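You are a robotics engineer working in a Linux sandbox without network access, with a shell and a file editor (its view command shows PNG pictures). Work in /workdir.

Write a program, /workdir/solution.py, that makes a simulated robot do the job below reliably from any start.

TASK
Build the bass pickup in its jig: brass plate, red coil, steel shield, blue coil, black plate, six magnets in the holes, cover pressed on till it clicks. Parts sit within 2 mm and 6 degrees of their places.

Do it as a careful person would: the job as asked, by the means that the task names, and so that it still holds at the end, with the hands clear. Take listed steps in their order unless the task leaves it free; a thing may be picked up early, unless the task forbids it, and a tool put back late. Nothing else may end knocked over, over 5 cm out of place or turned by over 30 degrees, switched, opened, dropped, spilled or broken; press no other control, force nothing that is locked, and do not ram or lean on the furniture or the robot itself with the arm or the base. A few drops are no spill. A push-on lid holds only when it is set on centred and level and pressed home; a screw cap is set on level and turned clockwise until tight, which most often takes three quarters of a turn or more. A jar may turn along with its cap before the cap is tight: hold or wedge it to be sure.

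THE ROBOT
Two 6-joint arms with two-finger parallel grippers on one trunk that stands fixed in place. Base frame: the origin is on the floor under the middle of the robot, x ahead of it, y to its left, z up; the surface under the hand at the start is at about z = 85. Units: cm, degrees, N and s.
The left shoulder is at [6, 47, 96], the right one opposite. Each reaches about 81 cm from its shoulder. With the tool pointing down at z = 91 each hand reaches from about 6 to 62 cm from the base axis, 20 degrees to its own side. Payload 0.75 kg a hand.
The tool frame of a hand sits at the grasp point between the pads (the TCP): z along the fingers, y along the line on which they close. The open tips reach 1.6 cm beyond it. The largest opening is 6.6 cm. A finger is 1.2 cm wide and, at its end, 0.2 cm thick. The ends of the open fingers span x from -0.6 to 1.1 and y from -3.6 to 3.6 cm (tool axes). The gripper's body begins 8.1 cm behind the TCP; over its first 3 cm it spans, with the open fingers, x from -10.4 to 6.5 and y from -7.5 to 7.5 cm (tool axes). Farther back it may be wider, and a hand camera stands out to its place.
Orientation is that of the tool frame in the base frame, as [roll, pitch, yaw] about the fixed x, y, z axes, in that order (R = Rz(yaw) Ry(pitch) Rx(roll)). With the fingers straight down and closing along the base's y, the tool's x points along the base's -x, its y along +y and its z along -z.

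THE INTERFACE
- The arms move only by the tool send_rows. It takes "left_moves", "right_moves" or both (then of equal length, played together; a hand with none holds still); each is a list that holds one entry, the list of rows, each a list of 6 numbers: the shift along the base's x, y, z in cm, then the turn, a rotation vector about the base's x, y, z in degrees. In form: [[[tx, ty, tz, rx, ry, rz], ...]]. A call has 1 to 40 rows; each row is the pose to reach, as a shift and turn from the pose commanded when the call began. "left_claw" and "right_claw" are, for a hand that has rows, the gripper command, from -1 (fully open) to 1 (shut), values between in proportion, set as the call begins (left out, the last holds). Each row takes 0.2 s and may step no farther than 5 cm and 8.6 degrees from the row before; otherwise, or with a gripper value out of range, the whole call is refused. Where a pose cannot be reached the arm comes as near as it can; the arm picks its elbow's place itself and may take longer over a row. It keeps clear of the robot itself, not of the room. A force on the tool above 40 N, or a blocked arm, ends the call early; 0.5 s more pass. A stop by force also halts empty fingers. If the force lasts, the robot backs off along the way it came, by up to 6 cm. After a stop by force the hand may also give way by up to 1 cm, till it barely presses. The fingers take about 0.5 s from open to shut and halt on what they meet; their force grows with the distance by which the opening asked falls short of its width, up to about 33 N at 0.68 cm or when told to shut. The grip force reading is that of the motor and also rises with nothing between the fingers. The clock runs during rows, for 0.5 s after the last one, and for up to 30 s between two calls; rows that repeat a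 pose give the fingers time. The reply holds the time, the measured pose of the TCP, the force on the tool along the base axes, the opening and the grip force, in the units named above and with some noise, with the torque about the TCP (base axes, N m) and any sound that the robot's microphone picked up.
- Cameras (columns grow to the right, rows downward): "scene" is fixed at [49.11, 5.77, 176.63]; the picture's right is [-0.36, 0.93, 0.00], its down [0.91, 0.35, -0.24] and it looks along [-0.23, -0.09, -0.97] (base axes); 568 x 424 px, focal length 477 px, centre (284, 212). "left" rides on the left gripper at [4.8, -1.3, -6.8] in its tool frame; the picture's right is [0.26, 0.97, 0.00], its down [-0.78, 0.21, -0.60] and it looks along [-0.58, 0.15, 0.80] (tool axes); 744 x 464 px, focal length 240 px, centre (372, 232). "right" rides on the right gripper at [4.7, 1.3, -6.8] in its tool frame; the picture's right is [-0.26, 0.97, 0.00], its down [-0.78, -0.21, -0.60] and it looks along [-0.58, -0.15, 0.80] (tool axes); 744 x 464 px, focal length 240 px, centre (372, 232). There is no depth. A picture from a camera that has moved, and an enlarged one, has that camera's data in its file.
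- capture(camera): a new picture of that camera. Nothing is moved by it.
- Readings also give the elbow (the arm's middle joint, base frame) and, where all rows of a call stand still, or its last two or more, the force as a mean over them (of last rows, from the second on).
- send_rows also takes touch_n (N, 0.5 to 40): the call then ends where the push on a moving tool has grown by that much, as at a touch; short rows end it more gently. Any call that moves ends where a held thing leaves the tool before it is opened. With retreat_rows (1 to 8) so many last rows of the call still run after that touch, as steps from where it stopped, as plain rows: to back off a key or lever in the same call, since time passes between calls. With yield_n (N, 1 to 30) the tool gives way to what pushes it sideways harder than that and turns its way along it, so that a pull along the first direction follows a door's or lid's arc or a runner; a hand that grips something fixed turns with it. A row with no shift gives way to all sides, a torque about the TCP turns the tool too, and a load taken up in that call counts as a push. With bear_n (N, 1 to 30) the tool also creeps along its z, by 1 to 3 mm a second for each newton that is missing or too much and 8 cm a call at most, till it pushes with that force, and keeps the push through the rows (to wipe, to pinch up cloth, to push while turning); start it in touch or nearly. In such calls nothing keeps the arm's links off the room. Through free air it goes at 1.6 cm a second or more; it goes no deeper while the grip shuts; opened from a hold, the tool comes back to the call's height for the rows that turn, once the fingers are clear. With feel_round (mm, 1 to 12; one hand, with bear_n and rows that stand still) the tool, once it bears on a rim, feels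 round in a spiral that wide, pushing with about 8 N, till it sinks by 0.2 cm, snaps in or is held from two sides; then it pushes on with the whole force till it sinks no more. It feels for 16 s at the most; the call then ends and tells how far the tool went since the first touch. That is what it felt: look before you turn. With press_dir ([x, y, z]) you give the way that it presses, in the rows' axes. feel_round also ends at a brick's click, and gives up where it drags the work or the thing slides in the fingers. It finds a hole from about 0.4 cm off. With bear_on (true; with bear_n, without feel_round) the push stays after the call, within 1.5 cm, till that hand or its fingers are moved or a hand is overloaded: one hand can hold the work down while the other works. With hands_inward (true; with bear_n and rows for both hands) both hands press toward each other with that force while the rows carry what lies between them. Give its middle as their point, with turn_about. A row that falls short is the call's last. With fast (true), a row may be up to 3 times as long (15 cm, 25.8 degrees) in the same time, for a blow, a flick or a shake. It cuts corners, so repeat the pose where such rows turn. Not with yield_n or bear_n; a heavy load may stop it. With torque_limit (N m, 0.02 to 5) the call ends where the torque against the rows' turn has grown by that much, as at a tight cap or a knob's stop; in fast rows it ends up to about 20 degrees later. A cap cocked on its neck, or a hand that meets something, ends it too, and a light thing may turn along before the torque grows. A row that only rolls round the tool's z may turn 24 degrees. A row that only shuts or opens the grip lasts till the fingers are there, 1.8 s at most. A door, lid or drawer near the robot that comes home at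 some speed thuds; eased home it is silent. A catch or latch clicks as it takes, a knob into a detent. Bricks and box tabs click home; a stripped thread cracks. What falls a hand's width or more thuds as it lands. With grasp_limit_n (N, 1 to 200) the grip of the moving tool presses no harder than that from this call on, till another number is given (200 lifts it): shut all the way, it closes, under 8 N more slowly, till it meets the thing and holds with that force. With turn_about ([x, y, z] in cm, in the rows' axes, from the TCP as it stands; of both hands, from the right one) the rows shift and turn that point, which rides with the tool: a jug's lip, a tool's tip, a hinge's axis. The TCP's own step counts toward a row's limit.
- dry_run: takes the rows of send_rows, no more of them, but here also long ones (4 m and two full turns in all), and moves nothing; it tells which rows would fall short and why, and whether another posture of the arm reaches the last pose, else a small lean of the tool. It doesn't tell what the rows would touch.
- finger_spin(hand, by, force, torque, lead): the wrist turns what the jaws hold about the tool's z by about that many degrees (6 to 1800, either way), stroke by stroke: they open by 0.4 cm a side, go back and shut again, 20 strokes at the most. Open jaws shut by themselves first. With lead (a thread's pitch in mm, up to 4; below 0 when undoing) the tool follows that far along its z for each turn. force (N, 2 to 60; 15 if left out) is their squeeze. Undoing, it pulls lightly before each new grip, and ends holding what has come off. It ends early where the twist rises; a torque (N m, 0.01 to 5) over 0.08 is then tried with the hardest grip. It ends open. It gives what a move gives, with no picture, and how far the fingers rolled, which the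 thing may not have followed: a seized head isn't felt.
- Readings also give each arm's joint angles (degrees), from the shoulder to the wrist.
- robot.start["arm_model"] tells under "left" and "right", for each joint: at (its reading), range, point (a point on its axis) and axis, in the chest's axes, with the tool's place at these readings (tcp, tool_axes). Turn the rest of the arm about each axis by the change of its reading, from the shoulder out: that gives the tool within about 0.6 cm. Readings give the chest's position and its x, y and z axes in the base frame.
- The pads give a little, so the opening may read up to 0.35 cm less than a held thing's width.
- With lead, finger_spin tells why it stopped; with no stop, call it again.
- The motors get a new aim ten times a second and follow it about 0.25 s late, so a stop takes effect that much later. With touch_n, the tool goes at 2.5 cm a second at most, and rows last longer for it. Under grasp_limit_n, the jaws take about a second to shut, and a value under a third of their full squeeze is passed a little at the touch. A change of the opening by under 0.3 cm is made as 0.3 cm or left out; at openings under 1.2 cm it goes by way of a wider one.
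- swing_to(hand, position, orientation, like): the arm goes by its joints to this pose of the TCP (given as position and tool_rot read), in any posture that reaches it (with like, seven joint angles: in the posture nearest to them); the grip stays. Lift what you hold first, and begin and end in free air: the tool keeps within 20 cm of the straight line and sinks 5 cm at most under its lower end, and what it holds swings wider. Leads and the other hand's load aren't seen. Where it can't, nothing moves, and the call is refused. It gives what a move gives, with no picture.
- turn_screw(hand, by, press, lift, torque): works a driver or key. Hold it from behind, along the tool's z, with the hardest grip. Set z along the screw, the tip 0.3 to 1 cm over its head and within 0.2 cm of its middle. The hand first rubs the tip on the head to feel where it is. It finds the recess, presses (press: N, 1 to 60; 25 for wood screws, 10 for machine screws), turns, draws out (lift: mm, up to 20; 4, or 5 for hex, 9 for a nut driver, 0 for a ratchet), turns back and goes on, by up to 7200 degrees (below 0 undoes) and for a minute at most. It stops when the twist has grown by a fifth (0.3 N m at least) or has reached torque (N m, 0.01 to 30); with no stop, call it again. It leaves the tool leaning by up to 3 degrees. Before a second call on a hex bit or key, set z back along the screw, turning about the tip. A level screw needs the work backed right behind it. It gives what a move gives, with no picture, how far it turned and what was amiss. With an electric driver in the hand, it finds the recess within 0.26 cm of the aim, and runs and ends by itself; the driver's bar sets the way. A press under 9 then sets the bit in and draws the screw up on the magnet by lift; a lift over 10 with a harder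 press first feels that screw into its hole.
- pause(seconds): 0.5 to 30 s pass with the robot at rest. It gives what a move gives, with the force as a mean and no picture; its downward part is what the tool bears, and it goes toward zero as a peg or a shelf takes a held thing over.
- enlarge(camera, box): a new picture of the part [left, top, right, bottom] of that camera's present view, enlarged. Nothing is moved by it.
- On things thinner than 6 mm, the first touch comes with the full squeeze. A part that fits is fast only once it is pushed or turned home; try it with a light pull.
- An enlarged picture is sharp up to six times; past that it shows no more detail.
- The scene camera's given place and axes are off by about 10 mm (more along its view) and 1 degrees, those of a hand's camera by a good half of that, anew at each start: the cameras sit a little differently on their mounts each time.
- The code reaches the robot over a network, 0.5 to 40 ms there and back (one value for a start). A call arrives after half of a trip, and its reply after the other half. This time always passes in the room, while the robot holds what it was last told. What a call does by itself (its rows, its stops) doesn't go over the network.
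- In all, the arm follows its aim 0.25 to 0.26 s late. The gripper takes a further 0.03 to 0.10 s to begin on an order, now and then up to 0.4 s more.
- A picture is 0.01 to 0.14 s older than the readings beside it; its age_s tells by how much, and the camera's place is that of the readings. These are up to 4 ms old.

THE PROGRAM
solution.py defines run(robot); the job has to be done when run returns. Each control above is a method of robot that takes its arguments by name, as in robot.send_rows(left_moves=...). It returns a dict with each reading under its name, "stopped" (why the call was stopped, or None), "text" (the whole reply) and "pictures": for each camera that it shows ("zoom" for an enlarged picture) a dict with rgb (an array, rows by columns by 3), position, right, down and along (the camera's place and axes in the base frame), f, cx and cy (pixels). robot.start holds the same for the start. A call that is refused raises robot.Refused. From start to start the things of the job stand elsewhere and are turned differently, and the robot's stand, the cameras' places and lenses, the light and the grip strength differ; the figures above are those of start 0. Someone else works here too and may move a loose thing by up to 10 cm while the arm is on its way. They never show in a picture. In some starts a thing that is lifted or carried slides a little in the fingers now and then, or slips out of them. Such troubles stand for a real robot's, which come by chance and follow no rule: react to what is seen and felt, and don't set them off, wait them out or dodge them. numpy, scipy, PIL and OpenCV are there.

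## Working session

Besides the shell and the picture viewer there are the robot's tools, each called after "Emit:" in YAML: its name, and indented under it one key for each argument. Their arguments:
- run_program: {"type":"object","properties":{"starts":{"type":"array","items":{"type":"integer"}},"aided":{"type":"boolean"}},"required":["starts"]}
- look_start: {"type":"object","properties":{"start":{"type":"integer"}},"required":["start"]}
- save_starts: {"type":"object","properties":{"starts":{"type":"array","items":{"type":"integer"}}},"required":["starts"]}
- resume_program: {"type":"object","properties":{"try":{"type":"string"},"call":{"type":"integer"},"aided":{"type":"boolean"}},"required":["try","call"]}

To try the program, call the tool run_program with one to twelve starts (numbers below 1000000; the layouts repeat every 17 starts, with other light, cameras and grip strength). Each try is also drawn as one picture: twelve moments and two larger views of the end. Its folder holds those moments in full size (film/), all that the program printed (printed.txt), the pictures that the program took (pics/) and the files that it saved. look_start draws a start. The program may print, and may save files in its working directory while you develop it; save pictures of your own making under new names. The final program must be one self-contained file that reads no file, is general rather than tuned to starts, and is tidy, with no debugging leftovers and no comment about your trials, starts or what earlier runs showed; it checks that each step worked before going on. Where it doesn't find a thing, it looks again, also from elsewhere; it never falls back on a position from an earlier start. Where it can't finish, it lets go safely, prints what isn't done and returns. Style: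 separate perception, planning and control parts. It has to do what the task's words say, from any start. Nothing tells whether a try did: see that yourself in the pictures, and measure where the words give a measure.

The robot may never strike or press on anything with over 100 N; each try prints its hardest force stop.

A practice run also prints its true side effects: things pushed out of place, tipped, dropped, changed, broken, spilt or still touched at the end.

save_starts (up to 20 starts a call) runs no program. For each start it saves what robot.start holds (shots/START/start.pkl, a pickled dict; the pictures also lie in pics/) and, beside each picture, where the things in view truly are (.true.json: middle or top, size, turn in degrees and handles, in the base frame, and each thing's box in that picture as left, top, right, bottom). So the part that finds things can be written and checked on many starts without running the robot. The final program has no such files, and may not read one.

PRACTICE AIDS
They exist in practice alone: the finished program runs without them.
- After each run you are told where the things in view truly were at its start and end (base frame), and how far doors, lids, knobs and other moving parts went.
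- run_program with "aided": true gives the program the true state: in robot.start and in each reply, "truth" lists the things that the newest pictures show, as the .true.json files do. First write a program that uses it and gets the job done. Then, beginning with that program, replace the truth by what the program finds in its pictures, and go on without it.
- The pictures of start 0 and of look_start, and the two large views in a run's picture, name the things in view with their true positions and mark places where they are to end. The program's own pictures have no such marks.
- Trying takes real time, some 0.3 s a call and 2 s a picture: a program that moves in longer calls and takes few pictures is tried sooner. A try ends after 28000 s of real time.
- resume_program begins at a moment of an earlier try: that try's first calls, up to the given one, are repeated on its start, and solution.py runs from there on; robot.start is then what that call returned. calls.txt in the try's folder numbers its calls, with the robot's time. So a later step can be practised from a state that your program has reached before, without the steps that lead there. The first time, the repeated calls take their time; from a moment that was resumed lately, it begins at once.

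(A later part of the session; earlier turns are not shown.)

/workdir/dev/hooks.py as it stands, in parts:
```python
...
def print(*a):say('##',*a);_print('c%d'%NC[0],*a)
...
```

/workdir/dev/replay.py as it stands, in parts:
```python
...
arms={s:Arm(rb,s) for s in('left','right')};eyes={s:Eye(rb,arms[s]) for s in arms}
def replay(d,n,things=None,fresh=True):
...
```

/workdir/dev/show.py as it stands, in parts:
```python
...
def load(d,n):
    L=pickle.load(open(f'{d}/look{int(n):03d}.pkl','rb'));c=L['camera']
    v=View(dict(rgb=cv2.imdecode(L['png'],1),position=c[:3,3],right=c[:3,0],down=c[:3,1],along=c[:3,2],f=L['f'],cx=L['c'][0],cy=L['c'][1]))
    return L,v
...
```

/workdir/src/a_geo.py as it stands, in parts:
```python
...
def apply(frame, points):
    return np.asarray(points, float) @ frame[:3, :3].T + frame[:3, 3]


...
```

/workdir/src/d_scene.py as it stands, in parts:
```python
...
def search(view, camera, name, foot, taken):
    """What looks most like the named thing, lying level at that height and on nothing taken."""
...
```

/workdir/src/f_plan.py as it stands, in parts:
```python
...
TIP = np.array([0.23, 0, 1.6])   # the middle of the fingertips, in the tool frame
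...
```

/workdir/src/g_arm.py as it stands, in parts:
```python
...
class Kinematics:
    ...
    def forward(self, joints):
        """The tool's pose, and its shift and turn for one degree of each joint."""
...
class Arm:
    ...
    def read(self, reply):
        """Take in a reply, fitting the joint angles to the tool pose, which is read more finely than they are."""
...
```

View /workdir/dev/a.png

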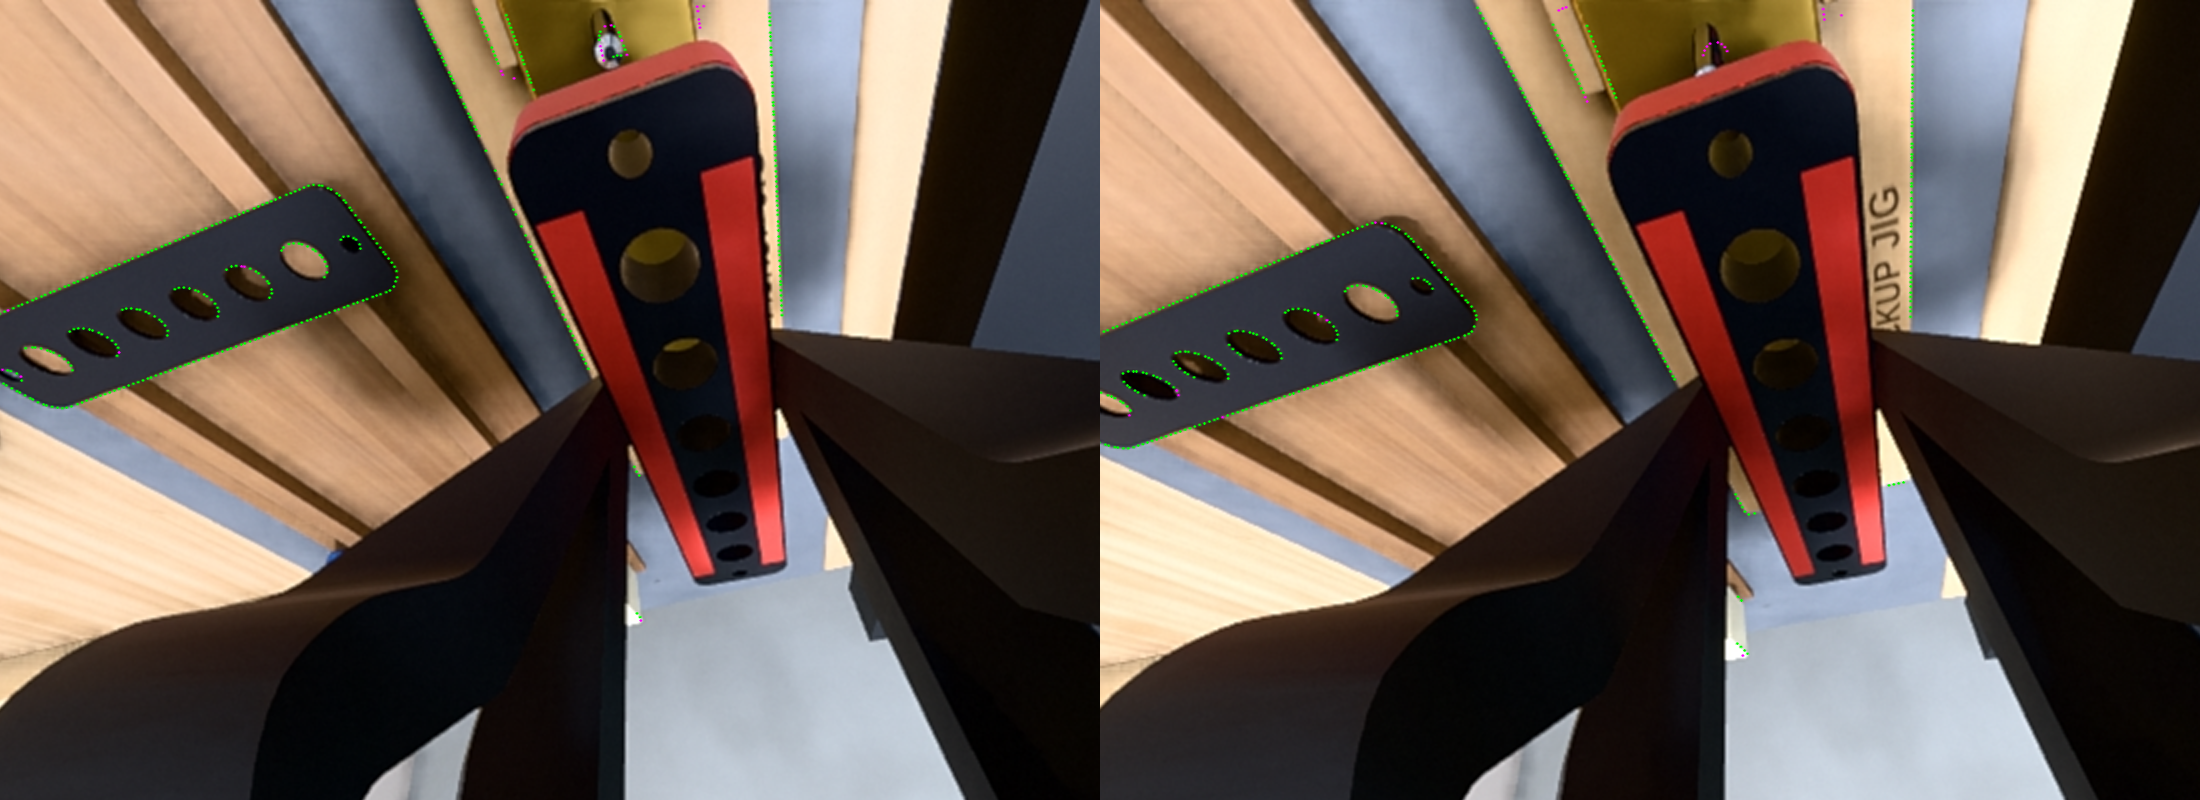

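```bash
cd /workdir && cat > dev/an27.py <<'E'
exec(open('dev/replay.py').read().split("if __name__=='__main__' and len(sys.argv)>3")[0])
import re
for d in sys.argv[1:]:
  LOG=pickle.load(open(d+'/log.pkl','rb'));tr=open(d+'/trace.txt').read().split('\n')
  for i,l in enumerate(tr):
    if l.startswith('  shut') and float(tr[i-1].split('[')[1].split()[2])>.13:
        c=int(re.search(r'c(\d+)',[x for x in tr[i:i+4] if x.startswith('== insert')][0]).group(1))-2
        print(d[-2:],c)
        for e in [e for e in LOG if c-4<e['c']<c]:
            K=arms[e['side']].kinematics;aim,q,lead=e['before']
            z=lambda q:apply(K.forward(q)[0],TIP)
            print('   dq',e['q']-q,'daim',e['aims'][-1]-aim,'lead0',lead[:3],'d',z(e['q'])-z(q))
E
python dev/an27.py runs/019_start49 runs/019_start52 runs/019_start53
```

```text
49 62
   dq [ 0.35  0.52  0.61 -0.03 -0.99  0.82] daim [ 0.59  0.57  0.64 -0.19 -1.01  0.93] lead0 [-0.15  0.9   0.33] d [-0.29  0.25 -0.83]
   dq [-0.08  0.05  0.69 -0.03 -0.77  0.01] daim [-0.38  0.07  0.61 -0.01 -0.76 -0.19] lead0 [0.15 0.9  0.33] d [ 0.04 -0.07 -0.4 ]
   dq [-0.02  0.01  0.11 -0.06 -0.23  0.03] daim [-0.04  0.12  0.19 -0.03 -0.32  0.05] lead0 [-0.15  0.9   0.33] d [ 0.04  0.01 -0.06]
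49 209
   dq [ 0.18  0.15  1.02 -0.17 -1.06  0.81] daim [ 0.35  0.26  0.84 -0.22 -0.97  0.71] lead0 [-0.15  0.9   0.33] d [-0.22 -0.03 -0.64]
   dq [-0.16 -0.    0.23 -0.01 -0.26 -0.09] daim [-0.39  0.07  0.13  0.03 -0.3  -0.34] lead0 [0.15 0.9  0.33] d [ 0.09 -0.11 -0.11]
   dq [-0.09  0.22  0.03 -0.02 -0.27  0.06] daim [-0.01  0.23  0.04 -0.04 -0.26  0.07] lead0 [-0.15  0.9   0.33] d [ 0.08 -0.01 -0.21]
49 359
   dq [ 0.03  0.06  1.74 -0.   -2.18  0.04] daim [ 0.4  -0.06  2.82 -0.14 -2.76  0.47] lead0 [-0.15  0.9  -0.33] d [-0.03 -0.03 -0.92]
   dq [ 0.02  0.11  0.63 -0.   -0.82  0.02] daim [ 0.03  0.06  0.69 -0.01 -0.76  0.04] lead0 [0.15 0.77 0.33] d [-0.02 -0.   -0.42]
52 33
   dq [ 0.11  0.79 -1.45 -0.04  1.01  0.02] daim [ 0.41  0.83 -2.27  0.24  1.46 -0.34] lead0 [-0.15  0.9   0.33] d [ 0.07 -0.16 -0.02]
   dq [-0.02  0.08  0.08  0.01 -0.33 -0.03] daim [-0.33 -0.39  1.06 -0.09 -0.75  0.03] lead0 [ 0.15  0.9  -0.33] d [ 0.03 -0.06 -0.11]
   dq [ 0.   -0.03  0.21 -0.01 -0.19 -0.  ] daim [-0.02 -0.01  0.35 -0.07 -0.31  0.15] lead0 [-0.15  0.43  0.33] d [-0.02  0.01 -0.08]
53 33
   dq [-0.    0.22 -0.11 -0.03  0.06 -0.  ] daim [-0.34  0.24 -0.16 -0.03 -0.08 -0.33] lead0 [ 0.15  0.9  -0.33] d [ 0.01  0.02 -0.15]
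   dq [-0.    0.09  0.02 -0.   -0.19  0.08] daim [-0.04  0.31 -0.15 -0.   -0.16 -0.04] lead0 [-0.15  0.9  -0.33] d [ 0.03 -0.03 -0.1 ]
   dq [-0.12 -0.01  0.18  0.01 -0.43 -0.09] daim [-0.04 -0.52  1.03 -0.   -0.51 -0.04] lead0 [-0.15  0.9  -0.33] d [ 0.13  0.01 -0.09]
53 480
   dq [-0.08  0.81  0.41 -0.04 -1.13 -0.02] daim [-0.43  0.55  0.53 -0.03 -1.08 -0.46] lead0 [0.15 0.9  0.33] d [ 0.12  0.   -0.9 ]
   dq [-0.04  0.15  0.49  0.05 -0.55 -0.05] daim [-0.02  0.16  0.35  0.   -0.51 -0.03] lead0 [-0.15  0.9   0.33] d [-0.05  0.07 -0.37]
   dq [ 0.01  0.2  -0.    0.01 -0.07  0.  ] daim [-0.03  0.18  0.13  0.   -0.31 -0.04] lead0 [-0.13  0.9   0.33] d [-0.01 -0.01 -0.17]
53 571
   dq [-0.03  0.57  0.73 -0.04 -1.3  -0.1 ] daim [-0.05  0.54  0.78  0.03 -1.32 -0.08] lead0 [-0.15  0.9   0.33] d [ 0.01 -0.05 -0.74]
   dq [-0.    0.06  0.28  0.   -0.33 -0.  ] daim [ 0.1   0.18  0.21 -0.03 -0.39  0.11] lead0 [-0.15  0.9   0.33] d [-0.03 -0.05 -0.17]
   dq [-0.01  0.16  0.26  0.04 -0.4  -0.01] daim [ 0.12  0.23  0.13 -0.03 -0.36  0.14] lead0 [-0.05  0.9   0.33] d [-0.02 -0.03 -0.23]
```

```bash
cd /workdir && ls && wc -l src/*.py && cat dev/build.sh && cat src/a_geo.py src/b_shapes.py
```

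```text
__pycache__
dev
pics
runs
shots
solution.py
src
src_bak18
start0
   87 src/a_geo.py
  162 src/b_shapes.py
  311 src/c_vision.py
  135 src/d_scene.py
  127 src/e_eye.py
  107 src/e_stock.py
  107 src/f_plan.py
  249 src/g_arm.py
  198 src/h_hand.py
  188 src/i_job.py
 1671 total
#!/bin/bash
# usage: dev/build.sh [extra files appended]
cd /workdir; cat src/*.py "$@" > solution.py; python -m py_compile solution.py && wc -l solution.py
import copy
from dataclasses import dataclass

import cv2
import numpy as np
from scipy.linalg import block_diag
from scipy.spatial.transform import Rotation


class Trouble(Exception):
    """A step did not work out."""


class Lost(Trouble):
    """The pictures do not agree with what is believed of the bench."""


class Missing(Trouble):
    def __init__(self, thing):
        super().__init__(f'the {thing.name} is not where it was')
        self.thing = thing


# ======================================================================================
# Rigid-body helpers. Poses are 4x4 matrices; lengths are in cm and angles in degrees.
# ======================================================================================

def turn(vector):
    """Rotation matrix of a rotation vector."""
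    return cv2.Rodrigues(np.radians(np.asarray(vector, float)))[0]


def turn_vector(matrix):
    return Rotation.from_matrix(matrix).as_rotvec(degrees=True)


def pose(position=(0, 0, 0), rotation=None):
    result = np.eye(4)
    result[:3, 3] = position
    if rotation is not None:
        result[:3, :3] = rotation
    return result


def flat_pose(position, yaw):
    return pose(position, turn([0, 0, yaw]))


def inverse(frame):
    rotation = frame[:3, :3].T
    return pose(-rotation @ frame[:3, 3], rotation)


def apply(frame, points):
    return np.asarray(points, float) @ frame[:3, :3].T + frame[:3, 3]


def difference(goal, frame):
    """Shift and turn, in the outer axes, that take frame to goal."""
    return np.r_[goal[:3, 3] - frame[:3, 3], turn_vector(goal[:3, :3] @ frame[:3, :3].T)]


def moved(frame, step):
    """Frame shifted and turned about its own origin, in the outer axes."""
    rotation = turn(step[3:]) @ frame[:3, :3] if len(step) > 3 else frame[:3, :3]
    return pose(frame[:3, 3] + step[:3], rotation)


def raised(frame, height):
    return moved(frame, [0, 0, height])


def yaw_of(frame):
    return np.degrees(np.arctan2(frame[1, 0], frame[0, 0]))


def lean_of(frame):
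    return np.degrees(np.arccos(np.clip(frame[2, 2], -1, 1)))


def wrap(angle, period=360.0):
    return (angle + period / 2) % period - period / 2


def norm(vector):
    return float(np.linalg.norm(vector))


# ======================================================================================
# What the things look like. A thing's frame sits in the middle of its underside, with x
# along its length and z up.
# ======================================================================================

BENCH = 85.0
SAMPLE = 0.06                       # spacing of the points along a modelled edge
HOLES = (np.arange(6) - 2.5) * 1.7  # places of the magnet holes along a part
PIN_X, PIN_RADIUS, PIN_TOP = 5.6, 0.2, 2.9
JIG_TOP, FENCE, RAIL_TOP = 1.4, 0.44, 1.3
MAGNET_RADIUS, MAGNET_LENGTH = 0.475, 2.8
SOCKETS = [(x, y, 0.5) for y in (-1.9, 1.9) for x in (-4.0, 0.0, 4.0)]


class Shape:
    """The edges by which a thing is recognised and the blocks with which it hides others."""

    def __init__(self, length, width, height):
        self.size = np.array([length, width, height])
        self.edges = np.zeros((0, 13))  # point, tangent, wall's normal, wall's height, trust, at foot, rounding
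        self.blocks = []                # lowest and highest corner

    def add(self, points, tangents, wall, trust, foot_trust, rounding=0.0):
        """Edges that run anticlockwise round a face, with a wall of that height below."""
        count = len(points)
        normals = np.cross(tangents, [0, 0, 1])
        top = np.c_[points, tangents, normals, np.tile([wall, trust, 0, rounding], (count, 1))]
        foot = np.c_[points - [0, 0, wall], tangents, normals, np.tile([-wall, foot_trust, 1, 0], (count, 1))]
        self.edges = np.vstack([self.edges] + [top] * (trust > 0) + [foot] * (foot_trust > 0))

    def line(self, start, end, wall=0.0, trust=1.0, foot_trust=0.0, rounding=0.0):
        """With rounding, this is the axis of a rod, whose outline shows to the right of it."""
        start, end = np.array(start, float), np.array(end, float)
        count = max(1, round(norm(end - start) / SAMPLE))
        points = start + np.outer((np.arange(count) + 0.5) / count, end - start)
        self.add(points, np.tile((end - start) / norm(end - start), (count, 1)), wall, trust, foot_trust, rounding)

    def arc(self, centre, radius, first=0, last=360, wall=0.0, trust=1.0, foot_trust=0.0):
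        count = max(1, round(radius * np.radians(abs(last - first)) / SAMPLE))
        angles = np.radians(first + (last - first) * (np.arange(count) + 0.5) / count)
        outward = np.c_[np.cos(angles), np.sin(angles), np.zeros(count)]
        tangents = np.sign(last - first) * np.cross([0, 0, 1], outward)
        self.add(np.array(centre) + radius * outward, tangents, wall, trust, foot_trust)

    def hole(self, centre, radius, wall, trust=1.0):
        self.arc(centre, radius, 360, 0, wall, trust)

    def outline(self, centre, length, width, corner=0.0, wall=0.0, trust=1.0, foot_trust=0.0):
        inset = max(corner, 0.08)
        for quarter in range(4):
            frame = flat_pose(centre, 90 * quarter)
            out, along = (length / 2, width / 2) if quarter % 2 == 0 else (width / 2, length / 2)
            self.line(*apply(frame, [[out, inset - along, 0], [out, along - inset, 0]]), wall, trust, foot_trust)
            if corner:
                middle = apply(frame, [out - corner, along - corner, 0])
                self.arc(middle, corner, 90 * quarter, 90 * quarter + 90, wall, trust, foot_trust)

    def block(self, x, y, length, width, foot, top):
        self.blocks.append([[x - length / 2, y - width / 2, foot], [x + length / 2, y + width / 2, top]])

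    def post(self, x, y, radius, foot, top):
        self.line((x, y, foot), (x, y, top), rounding=radius)
        self.line((x, y, top), (x, y, foot), rounding=radius)
        self.block(x, y, 1.7 * radius, 1.7 * radius, foot, top)


def layer_shape(height, foot_trust=0.0, stripes=False):
    shape = Shape(12.2, 2.7, height)
    shape.outline((0, 0, height), 12.19, 2.69, 0.53, height, foot_trust=foot_trust)
    shape.block(0, 0, 12.2, 2.7, 0, height)
    for x in HOLES:
        shape.hole((x, 0, height), 0.492, height)
    for side in (-1, 1):
        shape.hole((side * PIN_X, 0, height), 0.215, height)
        if stripes:
            shape.outline((0, side * 0.97, height), 10.41, 0.58)
    return shape


def brass_shape():
    """Its rim mirrors the light, so the chamfered tips of its pins count for more."""
    shape = Shape(13.2, 3.4, 0.5)
    shape.outline((0, 0, 0.485), 13.19, 3.39, 0, 0.47, 0.6, foot_trust=0.6)
    shape.block(0, 0, 13.2, 3.4, 0, 0.5)
    for side in (-1, 1):
        shape.post(side * PIN_X, 0, PIN_RADIUS, 0.55, PIN_TOP - 0.15)
        shape.arc((side * PIN_X, 0, PIN_TOP - 0.1), PIN_RADIUS, wall=2.3, trust=4.0, foot_trust=1.5)
        shape.arc((side * PIN_X, 0, PIN_TOP), PIN_RADIUS / 2, trust=4.0)
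    return shape


def cover_shape():
    shape = Shape(13.0, 3.4, 2.7)
    shape.outline((0, 0, 2.7), 13.03, 3.4, 0.32, 2.7, foot_trust=0.5)
    shape.block(0, 0, 13.0, 3.4, 0, 2.7)
    for x in HOLES:
        shape.hole((x, 0, 2.7), 0.517, 0.15)
    return shape


def magnet_shape():
    shape = Shape(2 * MAGNET_RADIUS, 2 * MAGNET_RADIUS, MAGNET_LENGTH)
    shape.arc((0, 0, MAGNET_LENGTH - 0.08), MAGNET_RADIUS, wall=2.7)
    shape.arc((0, 0, MAGNET_LENGTH), MAGNET_RADIUS - 0.08, trust=0.5)
    shape.arc((0, 0, MAGNET_LENGTH - 0.08), MAGNET_RADIUS, wall=MAGNET_LENGTH - 0.16, trust=0, foot_trust=1.0)
    shape.post(0, 0, MAGNET_RADIUS, 0.1, MAGNET_LENGTH - 0.1)
    return shape


def jig_shape():
    shape = Shape(17.0, 6.4, JIG_TOP)
    shape.outline((0, 0, JIG_TOP - 0.02), 17.0, 6.38, 0.12, JIG_TOP - 0.15, foot_trust=0.2)
    shape.block(0, 0, 17.0, 6.4, 0, JIG_TOP)
    for end in (-1, 1):
        shape.arc((end * 7.82, 0, JIG_TOP + 0.04), 0.333)
        for side in (-1, 1):
            for x, y, length, width in ((6.845, 1.34, 0.37, 1.57), (6.06, 1.94, 1.19, 0.37)):
                shape.outline((end * x, side * y, JIG_TOP + FENCE - 0.02), length, width, 0, FENCE, 0.3)
                shape.block(end * x, side * y, length, width, JIG_TOP, JIG_TOP + FENCE - 0.02)
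    return shape


def magnet_rack_shape():
    shape = Shape(11.6, 6.8, 1.4)
    shape.outline((0, 0, 1.4), 11.6, 6.8, 0, 1.3)
    shape.block(0, 0, 11.6, 6.8, 0, 1.4)
    return shape


SHAPES = {
    'jig': jig_shape(),
    'magnet rack': magnet_rack_shape(),
    'brass plate': brass_shape(),
    'red coil': layer_shape(1.0, stripes=True),
    'steel shield': layer_shape(0.2),
    'blue coil': layer_shape(1.0, stripes=True),
    'black plate': layer_shape(0.2, foot_trust=1.0),
    'cover': cover_shape(),
    'magnet': magnet_shape(),
}


def finger_shape(opening):
    """The edges of both fingers that a hand camera sees against the bench, in the tool frame."""
    shape = Shape(0, 0, 0)
    for side in (-1, 1):
        place = np.array([[0.714, 0.018, 1.6], [-0.25, 0.018, 1.6], [-1.136, 0.263, -0.9],
                          [0.714, 0.233, 1.6], [1.238, 1.294, -0.9]]) + [0, opening / 2, 0]
        place[:, 1] *= side
        for start, end, first, last in ((0, 1, 0.1, 0.9), (1, 2, 0.05, 1.4), (3, 4, 0.05, 0.85)):
            shape.line(*(place[start] + share * (place[end] - place[start]) for share in (first, last)))
    return shape


def finger_hulls(opening):
    """For each finger, the corners of two solids that together enclose it, in the tool frame."""
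    sections = [(1.66, -0.33, 0.79, -0.04, 0.3), (-0.9, -1.24, 1.33, 0.17, 1.4),
                (-2.2, -1.72, 1.55, 0.28, 1.95), (-5.5, -3.0, 2.3, 0.3, 5.8)]
    return [np.array([[x, side * (opening / 2 + y), z] for z, *spans in sections[first:first + count]
                      for x in spans[:2] for y in spans[2:]])
            for side in (-1, 1) for first, count in ((0, 3), (2, 2))]
```

```bash
cd /workdir && cat src/c_vision.py
```

```text
# ======================================================================================
# Perception, part 1: fitting modelled edges to pictures.
# ======================================================================================

SPACING = 2.5     # pixels between the places at which an edge is measured
EDGE_NOISE = 1.5  # pixels; generous, since neighbouring measurements err alike
# Doubts of the pose of a thing on the bench: the spread of its shift and turn, in the base's axes.
AT_REST = np.array([0.05, 0.05, 0.03, 0.2, 0.2, 0.25])
RELEASED = np.array([0.1, 0.1, 0.2, 1.2, 1.2, 0.5])
ROUGH = np.array([0.5, 0.5, 0, 0, 0, 2.5])
ASTRAY = np.array([0.5, 0.5, 0.6, 3.0, 3.0, 3.0])


class Thing:
    """A shape at a pose; doubt is the spread of that pose's shift and turn."""

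    def __init__(self, name, frame, doubt=(0, 0, 0, 0, 0, 0), shape=None):
        self.name = name
        self.shape = shape or SHAPES[name]
        self.frame = frame
        self.doubt = np.array(doubt, float)
        self.loose = False  # whether it may turn out to be farther off than that
        self.seen = 0.0     # length of its edges in view at the last fit, in pixels
        self.support = 0.0  # share of that length which the picture bore out

    @property
    def shown(self):
        return self.seen > 30 and self.support > 0.5

    def take_over(self, found):
        self.frame, self.seen, self.support = found.frame, found.seen, found.support
        self.doubt = np.minimum(self.doubt, np.maximum(found.doubt, AT_REST))


def edge_contrast(rgb):
    """Squared contrast at each pixel, with the edge's direction as a doubled angle."""
    smooth = cv2.GaussianBlur(rgb.astype(np.float32), (0, 0), 0.8)
    scale = 1 / (8 * (40 + 0.4 * cv2.GaussianBlur(smooth.mean(axis=2), (0, 0), 3)))[..., None]
    across = cv2.Sobel(smooth, cv2.CV_32F, 1, 0) * scale
    down = cv2.Sobel(smooth, cv2.CV_32F, 0, 1) * scale
    return np.dstack([(across ** 2 - down ** 2).sum(axis=2), 2 * (across * down).sum(axis=2)])


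def edge_field(contrast, blur):
    """Edge directions, all of about equal strength, spread over that many pixels."""
    strength = np.linalg.norm(contrast, axis=2, keepdims=True)
    return cv2.GaussianBlur(contrast / (strength + 0.06 ** 2), (0, 0), blur)


class View:
    """One picture, ready for the search for edges."""

    def __init__(self, picture):
        axes = np.array([picture['right'], picture['down'], picture['along']], float).T
        self.camera = pose(picture['position'], Rotation.from_matrix(axes).as_matrix())
        self.focal = float(picture['f'])
        self.centre = np.array([picture['cx'], picture['cy']], float)
        self.rgb = np.asarray(picture['rgb'], np.uint8)
        self.size = np.array(self.rgb.shape[1::-1])
        self.free = np.ones(self.rgb.shape[:2], np.uint8)
        self.contrast = edge_contrast(self.rgb)
        self.fields = {}

    def pixels(self, local):
        return self.centre + self.focal * local[..., :2] / np.maximum(local[..., 2:], 0.05)

    def project(self, points, camera):
        return self.pixels(apply(inverse(camera), points))

    def sample(self, image, pixels):
        grid = (pixels - 0.5).astype(np.float32)
        return cv2.remap(image, grid[..., 0], grid[..., 1], cv2.INTER_LINEAR, borderMode=cv2.BORDER_CONSTANT)

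    def shows(self, pixels, margin=3):
        inside = np.all((pixels > margin) & (pixels < self.size - margin), axis=-1)
        cells = np.clip(pixels, 0, self.size - 1).astype(int)
        return inside & (self.free[cells[..., 1], cells[..., 0]] > 0)

    def blank(self, corners, camera):
        """Leave out what lies behind the solid with these corners."""
        pixels = np.clip(self.project(corners, camera), -5000, 5000)
        cv2.fillPoly(self.free, [cv2.convexHull(pixels.astype(np.int32))], 0)
        self.fields = {}

    def field(self, blur):
        if blur not in self.fields:
            self.fields[blur] = edge_field(self.contrast * self.free[..., None], blur)
        return self.fields[blur]

    def nearest_edges(self, pixels, normals, reach):
        """Offset along each normal to the likeliest edge, and how clear that edge is."""
        steps = np.arange(-np.ceil(reach) - 1, np.ceil(reach) + 1.1, 0.5 if reach < 4 else 1.0)
        contrast = self.sample(self.contrast, pixels[:, None] + steps[:, None] * normals[:, None])
        strength = np.sqrt(np.maximum(0, np.einsum('nsk,nk->ns', contrast, doubled(normals))))
        before, here, after = strength[:, :-2], strength[:, 1:-1], strength[:, 2:]
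        clear = np.where((here >= before) & (here > after), here ** 2 / (here ** 2 + 0.05 ** 2), 0)
        best = np.argmax(clear * np.sqrt(here) * np.exp(-0.5 * (steps[1:-1] / (0.6 * reach)) ** 2), axis=1)
        rows = np.arange(len(pixels))
        before, here, after = before[rows, best], here[rows, best], after[rows, best]
        between = np.clip(0.5 * (after - before) / (2 * here - before - after + 1e-9), -0.5, 0.5)
        return steps[best + 1] + between * (steps[1] - steps[0]), clear[rows, best]


def doubled(normals):
    return np.stack([normals[..., 0] ** 2 - normals[..., 1] ** 2, 2 * normals[..., 0] * normals[..., 1]], axis=-1)


def hidden(points, eye, thing, margin):
    """Whether the thing's blocks, grown by the margin, stand between the eye and each point."""
    if not thing.shape.blocks:
        return np.zeros(len(points), bool)
    inward = inverse(thing.frame)
    start = apply(inward, eye)
    rays = apply(inward, points) - start
    blocks = np.array(thing.shape.blocks) + np.outer([-1, 1], [margin, margin, -0.02]) - start
    cuts = blocks[None] / np.where(np.abs(rays) < 1e-9, 1e-9, rays)[:, None, None]
    enter, leave = cuts.min(axis=2).max(axis=2), cuts.max(axis=2).min(axis=2)
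    return np.any((enter < leave) & (enter < 1) & (leave > 0), axis=1)


def image_normals(view, camera, points, tangents):
    """Pixels of the points, the edges' normals there and the pixels that one sample spans."""
    pixels = view.project(points, camera)
    along = view.project(points + SAMPLE * tangents, camera) - pixels
    span = np.linalg.norm(along, axis=1) + 1e-9
    return pixels, along[:, ::-1] * [1, -1] / span[:, None], span


def visible_edges(view, camera, thing, others):
    """Points, tangents and weights of the thing's edges that can be told apart in the view."""
    eye = apply(inverse(thing.frame), camera[:3, 3])
    edges = thing.shape.edges.copy()
    sideways = np.cross(edges[:, 3:6], eye - edges[:, :3])
    edges[:, :3] += edges[:, 12:] * sideways / (np.linalg.norm(sideways, axis=1, keepdims=True) + 1e-9)
    local_camera = inverse(thing.frame) @ camera
    pixels, normals, span = image_normals(view, local_camera, edges[:, :3], edges[:, 3:6])
    wall = np.abs(np.sum(normals * (view.project(edges[:, :3] - np.outer(edges[:, 9], [0, 0, 1]), local_camera)
                                    - pixels), axis=1))
    facing = np.sum(edges[:, 6:9] * (eye - edges[:, :3]), axis=1) > 0
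    usable = np.where(edges[:, 11] > 0, facing & ((wall > 3.5) | (edges[:, 10] >= 1)),
                      ~facing | (wall < 0.7) | (wall > 3.5))
    usable &= view.shows(pixels) & (apply(inverse(local_camera), edges[:, :3])[:, 2] > 1)
    chosen = np.flatnonzero(usable)
    travelled = np.cumsum(np.minimum(span[chosen], SPACING)) // SPACING
    edges = edges[chosen[np.diff(travelled, prepend=0) > 0]]
    points = apply(thing.frame, edges[:, :3])
    shown = ~hidden(points, camera[:3, 3], thing, -0.15)
    for other in others:
        if other is not thing:
            shown &= ~hidden(points, camera[:3, 3], other, 0.08)
    return edges[shown, :3], edges[shown, 3:6], edges[shown, 10]


def pixel_slopes(view, camera, points, normals):
    """How far each point's pixel goes along its normal when the point is shifted."""
    local = apply(inverse(camera), points)
    slope = np.c_[normals, -np.sum(normals * local[:, :2], axis=1) / local[:, 2]] * view.focal / local[:, 2:]
    return slope @ camera[:3, :3].T


def measure(view, camera, frame, edges, reach):
    """Pixel offsets of the edges, their weights, and the offsets' change with a shift of each point."""
    points, tangents = apply(frame, edges[0]), edges[1] @ frame[:3, :3].T
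    pixels, normals, _ = image_normals(view, camera, points, tangents)
    offsets, clear = view.nearest_edges(pixels, normals, reach)
    return points, offsets, clear * edges[2], pixel_slopes(view, camera, points, normals)


def voting_weights(tangents, trust):
    """The edges' weights in judging a match; the few crosswise ones alone show a lengthwise shift."""
    across, along = (trust * tangents[:, axis] ** 2 for axis in (1, 0))
    return trust + across * np.clip(along.sum() / (across.sum() + 4) - 1, 0, 4)


def motion_slopes(points, slope, centre):
    """Change of each pixel offset with a shift of the points and their turn about the centre."""
    return np.c_[slope, np.radians(np.cross(points - centre, slope))]


def spread(doubt):
    return np.diag(np.maximum(doubt, 1e-4) ** 2)


@dataclass
class Fit:
    """A camera and things as a picture shows them."""
    camera: np.ndarray
    covariance: np.ndarray
    things: list

    @property
    def seen(self):
        return sum(thing.seen for thing in self.things)

    @property
    def support(self):
        return sum(thing.seen * thing.support for thing in self.things) / max(1.0, self.seen)


def fit(views, camera, covariance, things, blockers=(), reaches=(4, 3, 2, 1.5), start=None):
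    """Adjust a camera and copies of the things, within their doubts, till the edges match the views.

    The views share the camera. Start is a first guess for the camera and each thing.
    """
    priors = [camera] + [thing.frame for thing in things]
    frames = list(start or priors)
    things = [copy.copy(thing) for thing in things]
    stiffness = block_diag(np.linalg.inv(covariance), *(np.linalg.inv(spread(thing.doubt)) for thing in things))
    for index, reach in enumerate(reaches):
        for thing, frame in zip(things, frames[1:]):
            thing.frame, thing.seen, thing.support = frame, 0.0, 0.0
        if index in (0, len(reaches) - 2):
            sights = [(number, view, visible_edges(view, frames[0], thing, things + list(blockers)))
                      for number, thing in enumerate(things) for view in views]
            sights = [sight for sight in sights if len(sight[2][0])]
        if not sights:
            return Fit(camera, covariance, things)
        measured = []
        for number, view, edges in sights:
            points, offsets, weights, slope = measure(view, frames[0], frames[number + 1], edges, reach)
            rows = np.zeros((len(points), len(stiffness)))
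            rows[:, :6] = -motion_slopes(points, slope, frames[0][:3, 3])
            rows[:, 6 * number + 6:6 * number + 12] = motion_slopes(points, slope, frames[number + 1][:3, 3])
            measured.append((rows, offsets, weights, edges[2], voting_weights(*edges[1:]), np.full(len(points), number)))
        rows, offsets, weights, trust, votes, owners = map(np.concatenate, zip(*measured))
        pull = stiffness @ np.concatenate([difference(prior, frame) for prior, frame in zip(priors, frames)])
        step = np.zeros(len(stiffness))
        for width in (0.7, 0.45, 0.3):
            robust = weights / (1 + ((offsets - rows @ step) / (width * reach)) ** 2) ** 2 / EDGE_NOISE ** 2
            information = rows.T @ (rows * robust[:, None]) + stiffness
            step = np.linalg.solve(information, rows.T @ (robust * offsets) + pull)
        frames = [moved(frame, part) for frame, part in zip(frames, step.reshape(-1, 6))]
    agreed = votes * weights / trust * (np.abs(offsets - rows @ step) < 1.0)
    posterior = np.linalg.inv(information)
    for number, thing in enumerate(things):
        thing.frame = frames[number + 1]
        thing.seen = SPACING * trust[owners == number].sum()
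        thing.support = agreed[owners == number].sum() / max(votes[owners == number].sum(), 1.0)
        thing.doubt = np.sqrt(np.diag(posterior))[6 * number + 6:6 * number + 12]
    return Fit(frames[0], posterior[:6, :6], things)


def motions_about(centre, steps):
    motions = np.tile(np.eye(4), (len(steps), 1, 1))
    motions[:, :3, :3] = Rotation.from_rotvec(steps[:, 3:], degrees=True).as_matrix()
    motions[:, :3, 3] = centre + steps[:, :3] - motions[:, :3, :3] @ centre
    return motions


def lattice(counts):
    """All integer vectors within the ellipsoid of these half axes."""
    axes = [np.arange(-int(count), int(count) + 1) for count in counts]
    grid = np.stack(np.meshgrid(*axes, indexing='ij'), axis=-1).reshape(-1, len(counts))
    return grid[np.sum((grid / np.maximum(counts, 1e-9)) ** 2, axis=1) <= 1.2]


def likely_motions(view, camera, things, blockers, centre, covariance, count=3):
    """The rigid motions of all the things together, about the centre, that best match the view.

    The motions that the covariance allows are tried coarsely on blurred edges, the best ever more finely.
    """
    sights = [(thing, visible_edges(view, camera, thing, list(things) + list(blockers))) for thing in things]
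    points = np.vstack([apply(thing.frame, edges[0]) for thing, edges in sights])
    tangents = np.vstack([edges[1] @ thing.frame[:3, :3].T for thing, edges in sights])
    trust = np.concatenate([voting_weights(*edges[1:]) for _, edges in sights])
    if len(points) < 10:
        return []
    points, tangents, trust = (part[::1 + len(points) // 260] for part in (points, tangents, trust))
    normals = image_normals(view, camera, points, tangents)[1]
    directions = doubled(normals) * trust[:, None]
    root = np.linalg.cholesky(covariance)
    slopes = motion_slopes(points, pixel_slopes(view, camera, points, normals), centre) @ root
    _, pixel_spread, axes = np.linalg.svd(slopes / np.sqrt(len(points)), full_matrices=False)
    pixel_spread += 1e-6
    per_pixel = axes @ root.T / pixel_spread[:, None]
    pitch = 2.0
    while np.prod(2 * np.floor(3 * pixel_spread / pitch) + 1) > 250000:
        pitch *= 1.15
    trials = lattice(3 * pixel_spread / pitch) * pitch
    while True:
        field, scores = view.field(0.6 * pitch), []
        for batch in np.array_split(trials, 1 + len(trials) // 2000):
            local = inverse(camera) @ motions_about(centre, batch @ per_pixel)
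            landing = view.pixels(points @ local[:, :3, :3].transpose(0, 2, 1) + local[:, None, :3, 3])
            scores.append(np.einsum('mnk,nk->m', view.sample(field, landing), directions))
        scores = np.concatenate(scores) * np.exp(-0.01 * np.sum((trials / pixel_spread) ** 2, axis=1))
        best = []
        while len(best) < (count if pitch <= 2 else 10 * count) and scores.max() > -np.inf:
            best.append(trials[np.argmax(scores)])
            scores[np.linalg.norm(trials - best[-1], axis=1) < 1.5 * pitch] = -np.inf
        if pitch <= 2:
            return list(motions_about(centre, np.array(best) @ per_pixel))
        pitch = max(2.0, pitch / 1.8)
        trials = np.vstack(np.array(best)[:, None] + lattice(1.6 * (3 * pixel_spread > pitch)) * pitch)


def place_camera(views, camera, covariance, things, blockers=()):
    """The best fit of a camera whose pose may be far off."""
    motions = likely_motions(views[-1], camera, things, blockers, camera[:3, 3], covariance)
    starts = [[inverse(motion) @ camera] + [thing.frame for thing in things] for motion in motions] + [None]
    return max((fit(views, camera, covariance, things, blockers, start=start) for start in starts),
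               key=lambda result: result.support)


def place_thing(view, camera, thing, blockers=()):
    """The best fit of a thing whose pose may be far off, seen by a camera whose pose is known."""
    motions = likely_motions(view, camera, [thing], blockers, thing.frame[:3, 3], spread(thing.doubt))
    starts = [[camera, motion @ thing.frame] for motion in motions] + [None]
    return max((fit([view], camera, spread(np.zeros(6)), [thing], blockers, start=start) for start in starts),
               key=lambda result: result.support).things[0]
```

```bash
cd /workdir && cat src/e_eye.py src/e_stock.py
```

```text
# ======================================================================================
# Perception, part 3: a hand's camera, which tells where the hand is and what it holds.
# ======================================================================================

# Doubts of a held thing's pose, in the tool's axes.
HELD = np.array([0.02, 0.02, 0.02, 0.2, 0.2, 0.1])
GRASPED = np.array([0.15, 0.08, 0.1, 1.5, 2.0, 1.0])
SLID = np.array([0.5, 0.1, 0.4, 2.5, 6.0, 1.5])
# The doubt of a camera that was placed by things on a rack, in the base's axes.
DRAGGED = np.array([0.15, 0.15, 0.03, 0.1, 0.1, 0.2])


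def block_corners(thing):
    return [apply(thing.frame, np.array(np.meshgrid(*np.array(block).T)).reshape(3, -1).T * [1.01, 1.05, 1])
            for block in thing.shape.blocks]


class Eye:
    def __init__(self, robot, arm):
        self.robot, self.arm = robot, arm
        self.view = View(robot.start['pictures'][arm.side])
        self.mount = inverse(arm.tool) @ self.view.camera
        self.held = None  # a thing whose pose is given in the tool frame

    @property
    def camera(self):
        return self.arm.tool @ self.mount

    def capture(self):
        self.view = View(self.robot.capture(camera=self.arm.side)['pictures'][self.arm.side])
        return self.view

    def find_mount(self, views):
        """Work out from the fingers in the views how the camera truly sits on the hand."""
        fingers = [Thing('fingers', np.eye(4), shape=finger_shape(self.arm.opening))]
        orders = [views[first:] + views[:first] for first in range(len(views))]
        best = max((place_camera(order, self.mount, spread(np.full(6, 0.5)), fingers) for order in orders),
                   key=lambda result: result.support)
        if best.support > 0.75:
            self.mount = best.camera
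        return best.support > 0.75

    def follow_held(self, things):
        held, to_tool = self.held, inverse(self.arm.tool)
        blockers = [Thing(thing.name, to_tool @ thing.frame) for thing in things if thing.name == 'black plate']
        best = place_thing(self.view, self.mount, held, blockers)
        for doubt in (GRASPED, SLID):
            if best.support < 0.85:
                slid = place_thing(self.view, self.mount, Thing(held.name, held.frame, doubt), blockers)
                best = slid if slid.support > best.support + 0.06 else best
        held.seen, held.support = best.seen, best.support
        if best.support > 0.45:
            held.frame, held.doubt = best.frame, np.maximum(best.doubt, HELD)
        for corners in block_corners(held):
            self.view.blank(corners, self.mount)

    def find_camera(self, things):
        """Fit the camera to the things as a whole, searching wider if they do not bear it out."""
        calibration, joints = self.arm.calibration, self.arm.joints
        result = place_camera([self.view], *calibration.camera(joints, self.mount)[:2], things)
        if result.support < 0.7:
            calibration.unsettle()
            wider = place_camera([self.view], *calibration.camera(joints, self.mount)[:2], things)
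            result = wider if wider.support > result.support + 0.05 else result
        return result

    def anchor(self, result, things):
        """The loose things may all have been dragged along; the jig and what is built in it then tell better."""
        work = Fit(result.camera, result.covariance, [found for found in result.things if not found.loose])
        if work.seen < 150:
            return
        loose = [found for found in result.things if found.loose]
        anchored = place_camera([self.view], result.camera, spread(DRAGGED), work.things, loose)
        if anchored.support > work.support + 0.03 and norm(difference(anchored.camera, result.camera)[:3]) > 0.06:
            self.arm.calibration.unsettle()
            for thing, found in zip(things, result.things):
                if thing.loose:
                    thing.doubt = np.maximum(thing.doubt, ROUGH / 3)
                    found.frame = anchored.camera @ inverse(result.camera) @ found.frame
            result.camera = anchored.camera

    def look(self, things, focus=()):
        """Correct the hand's pose and those of the things from a new picture; tells whether it made sense."""
        view, calibration = self.capture(), self.arm.calibration
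        for corners in finger_hulls(self.arm.opening):
            view.blank(corners, self.mount)
        if self.held:
            self.follow_held(things)
        for thing in things:
            thing.seen = thing.support = 0.0
        near = [thing for thing in things if norm(thing.frame[:2, 3] - self.camera[:2, 3]) < 30]
        if not near:
            return False
        result = self.find_camera(near)
        self.anchor(result, near)
        start = [result.camera] + [thing.frame for thing in result.things]
        for number, (thing, found) in enumerate(zip(near, result.things)):
            others = [other for other in result.things if other is not found]
            if found.seen > 30 and thing in focus:
                again = place_thing(view, result.camera, thing, others)
                found = max(found, again, key=lambda option: option.support)
            if found.seen > 60 and found.support < 0.8 and thing.loose:
                again = place_thing(view, result.camera, Thing(thing.name, found.frame, ROUGH * 1.3), others)
                if again.support > max(0.6, found.support + 0.1) and again.seen > 0.7 * found.seen:
                    found, thing.frame, thing.doubt = again, again.frame, np.maximum(thing.doubt, ROUGH)
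            start[number + 1] = found.frame
        camera, covariance, _ = calibration.camera(self.arm.joints, self.mount)
        result = fit([view], camera, covariance, near, reaches=(3, 2, 1.5), start=start)
        for thing, found in zip(near, result.things):
            thing.seen, thing.support = found.seen, found.support
        if sum(thing.seen * thing.support for thing in near if thing.shown) < max(80, 0.3 * result.seen):
            return False
        calibration.learn(self.arm.joints, self.mount, result)
        for thing, found in zip(near, result.things):
            if thing.shown:
                thing.take_over(found)
        return True

    def look_closer(self, thing, guesses, others):
        """Search the last picture for a thing that may lie anyhow near one of the guesses."""
        others = [other for other in others if other is not thing]
        found = search_nearby(self.view, self.camera, thing.name, guesses, others)
        if found.shown and found.support > thing.support + 0.1:
            thing.doubt = found.doubt
            thing.take_over(found)


# ======================================================================================
# Perception, part 4: what lies where.
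# ======================================================================================

class Stock:
    def __init__(self):
        self.named = {}      # the jig, the magnet rack and the parts that are yet to be built in
        self.magnets = []    # those that may still stand in their rack
        self.built = []
        self.proven = set()  # the things that a hand's camera has borne out

    @property
    def things(self):
        return list(self.named.values()) + self.magnets + self.built

    @property
    def unproven(self):
        done = [thing.name for thing in self.built]
        return [name for name in TINTS if self.named.get(name) not in self.proven and name not in done]

    @property
    def jig_astray(self):
        """Whether the latest look should have shown the jig, and did not."""
        return self.named['jig'].seen > 150 and not self.named['jig'].shown

    def add(self, thing):
        thing.loose = True
        if thing.name == 'magnet':
            self.magnets.append(thing)
        else:
            self.named[thing.name] = thing
        if thing.name == 'magnet rack':
            self.magnets = []
            for socket in SOCKETS:
                self.add(Thing('magnet', thing.frame @ pose(socket), ROUGH))

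    def remove(self, thing):
        self.named = {name: other for name, other in self.named.items() if other is not thing}
        self.magnets = [other for other in self.magnets if other is not thing and thing.name != 'magnet rack']

    def lose(self, thing):
        """Forget a thing that was not where it should be, and a magnet's rack if that was not there either."""
        self.remove(thing)
        rack = self.named.get('magnet rack')
        if thing.name == 'magnet' and rack and rack.seen > 100 and not rack.shown:
            self.remove(rack)

    def forget(self):
        for thing in self.things:
            if thing.loose and not covers(self.named['jig'], thing.frame[:3, 3]):
                self.remove(thing)

    def build_in(self, thing):
        self.remove(thing)
        self.built.append(thing)
        thing.loose, thing.doubt = False, AT_REST * [1, 1, 0, 0, 0, 1]
        self.named['jig'].doubt = np.zeros(6)

    def stir(self):
        """Allow for a rack, and all on it, being dragged a little as something is taken from it."""
        for thing in self.things:
            if thing.loose:
                thing.doubt = np.maximum(thing.doubt, ROUGH / 3)

    def guess_missing(self, view, camera):
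        """Search a distant view for the things of which nothing is known."""
        for name in self.unproven:
            if name not in self.named:
                thing = search(view, camera, name, rests_of(name)[0], self.named.values())
                if thing:
                    self.add(Thing(name, thing.frame, ROUGH))

    def gauge(self, view):
        """Correct the things' places, and give the camera's, by how large the things look in a distant view."""
        adrift = [Thing(name, thing.frame, (3, 3, 0, 0, 0, 3)) for name, thing in self.named.items()]
        result = fit([view], view.camera, spread([0.1, 0.1, 3, 0.1, 0.1, 0.1]), adrift, reaches=(2, 2, 1.5, 1.5, 1.5))
        for thing in result.things:
            self.add(Thing(thing.name, thing.frame, ROUGH))
        return result.camera

    def review(self, view, camera):
        """Note which things the latest look bore out."""
        self.proven |= {thing for thing in self.named.values() if convincing(view, camera, thing)}

    def prove_missing(self, sights):
        """Search close views for the things that are not borne out yet."""
        for name in self.unproven:
            known = [thing for thing in self.named.values() if thing in self.proven]
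            finds = [thing for thing in (search_closely(*sight, name, known) for sight in sights) if thing]
            if finds:
                thing = max(finds, key=lambda find: find.support * min(find.seen, 500) ** 0.3)
                self.add(thing)
                self.proven.add(thing)

    def conclude(self, sights):
        """Drop what was not borne out, and name the darker of the two grey plates black."""
        for name in set(self.unproven) & set(self.named):
            self.remove(self.named[name])
        if 'jig' in self.named:
            self.named['jig'].loose = False
        if all(name in self.named for name in GREYS):
            plates = sorted((self.named[name] for name in GREYS), key=lambda plate: brightness(sights, plate))
            for name, plate in zip(GREYS, plates):
                plate.name, plate.shape = name, SHAPES[name]
                self.add(plate)
```

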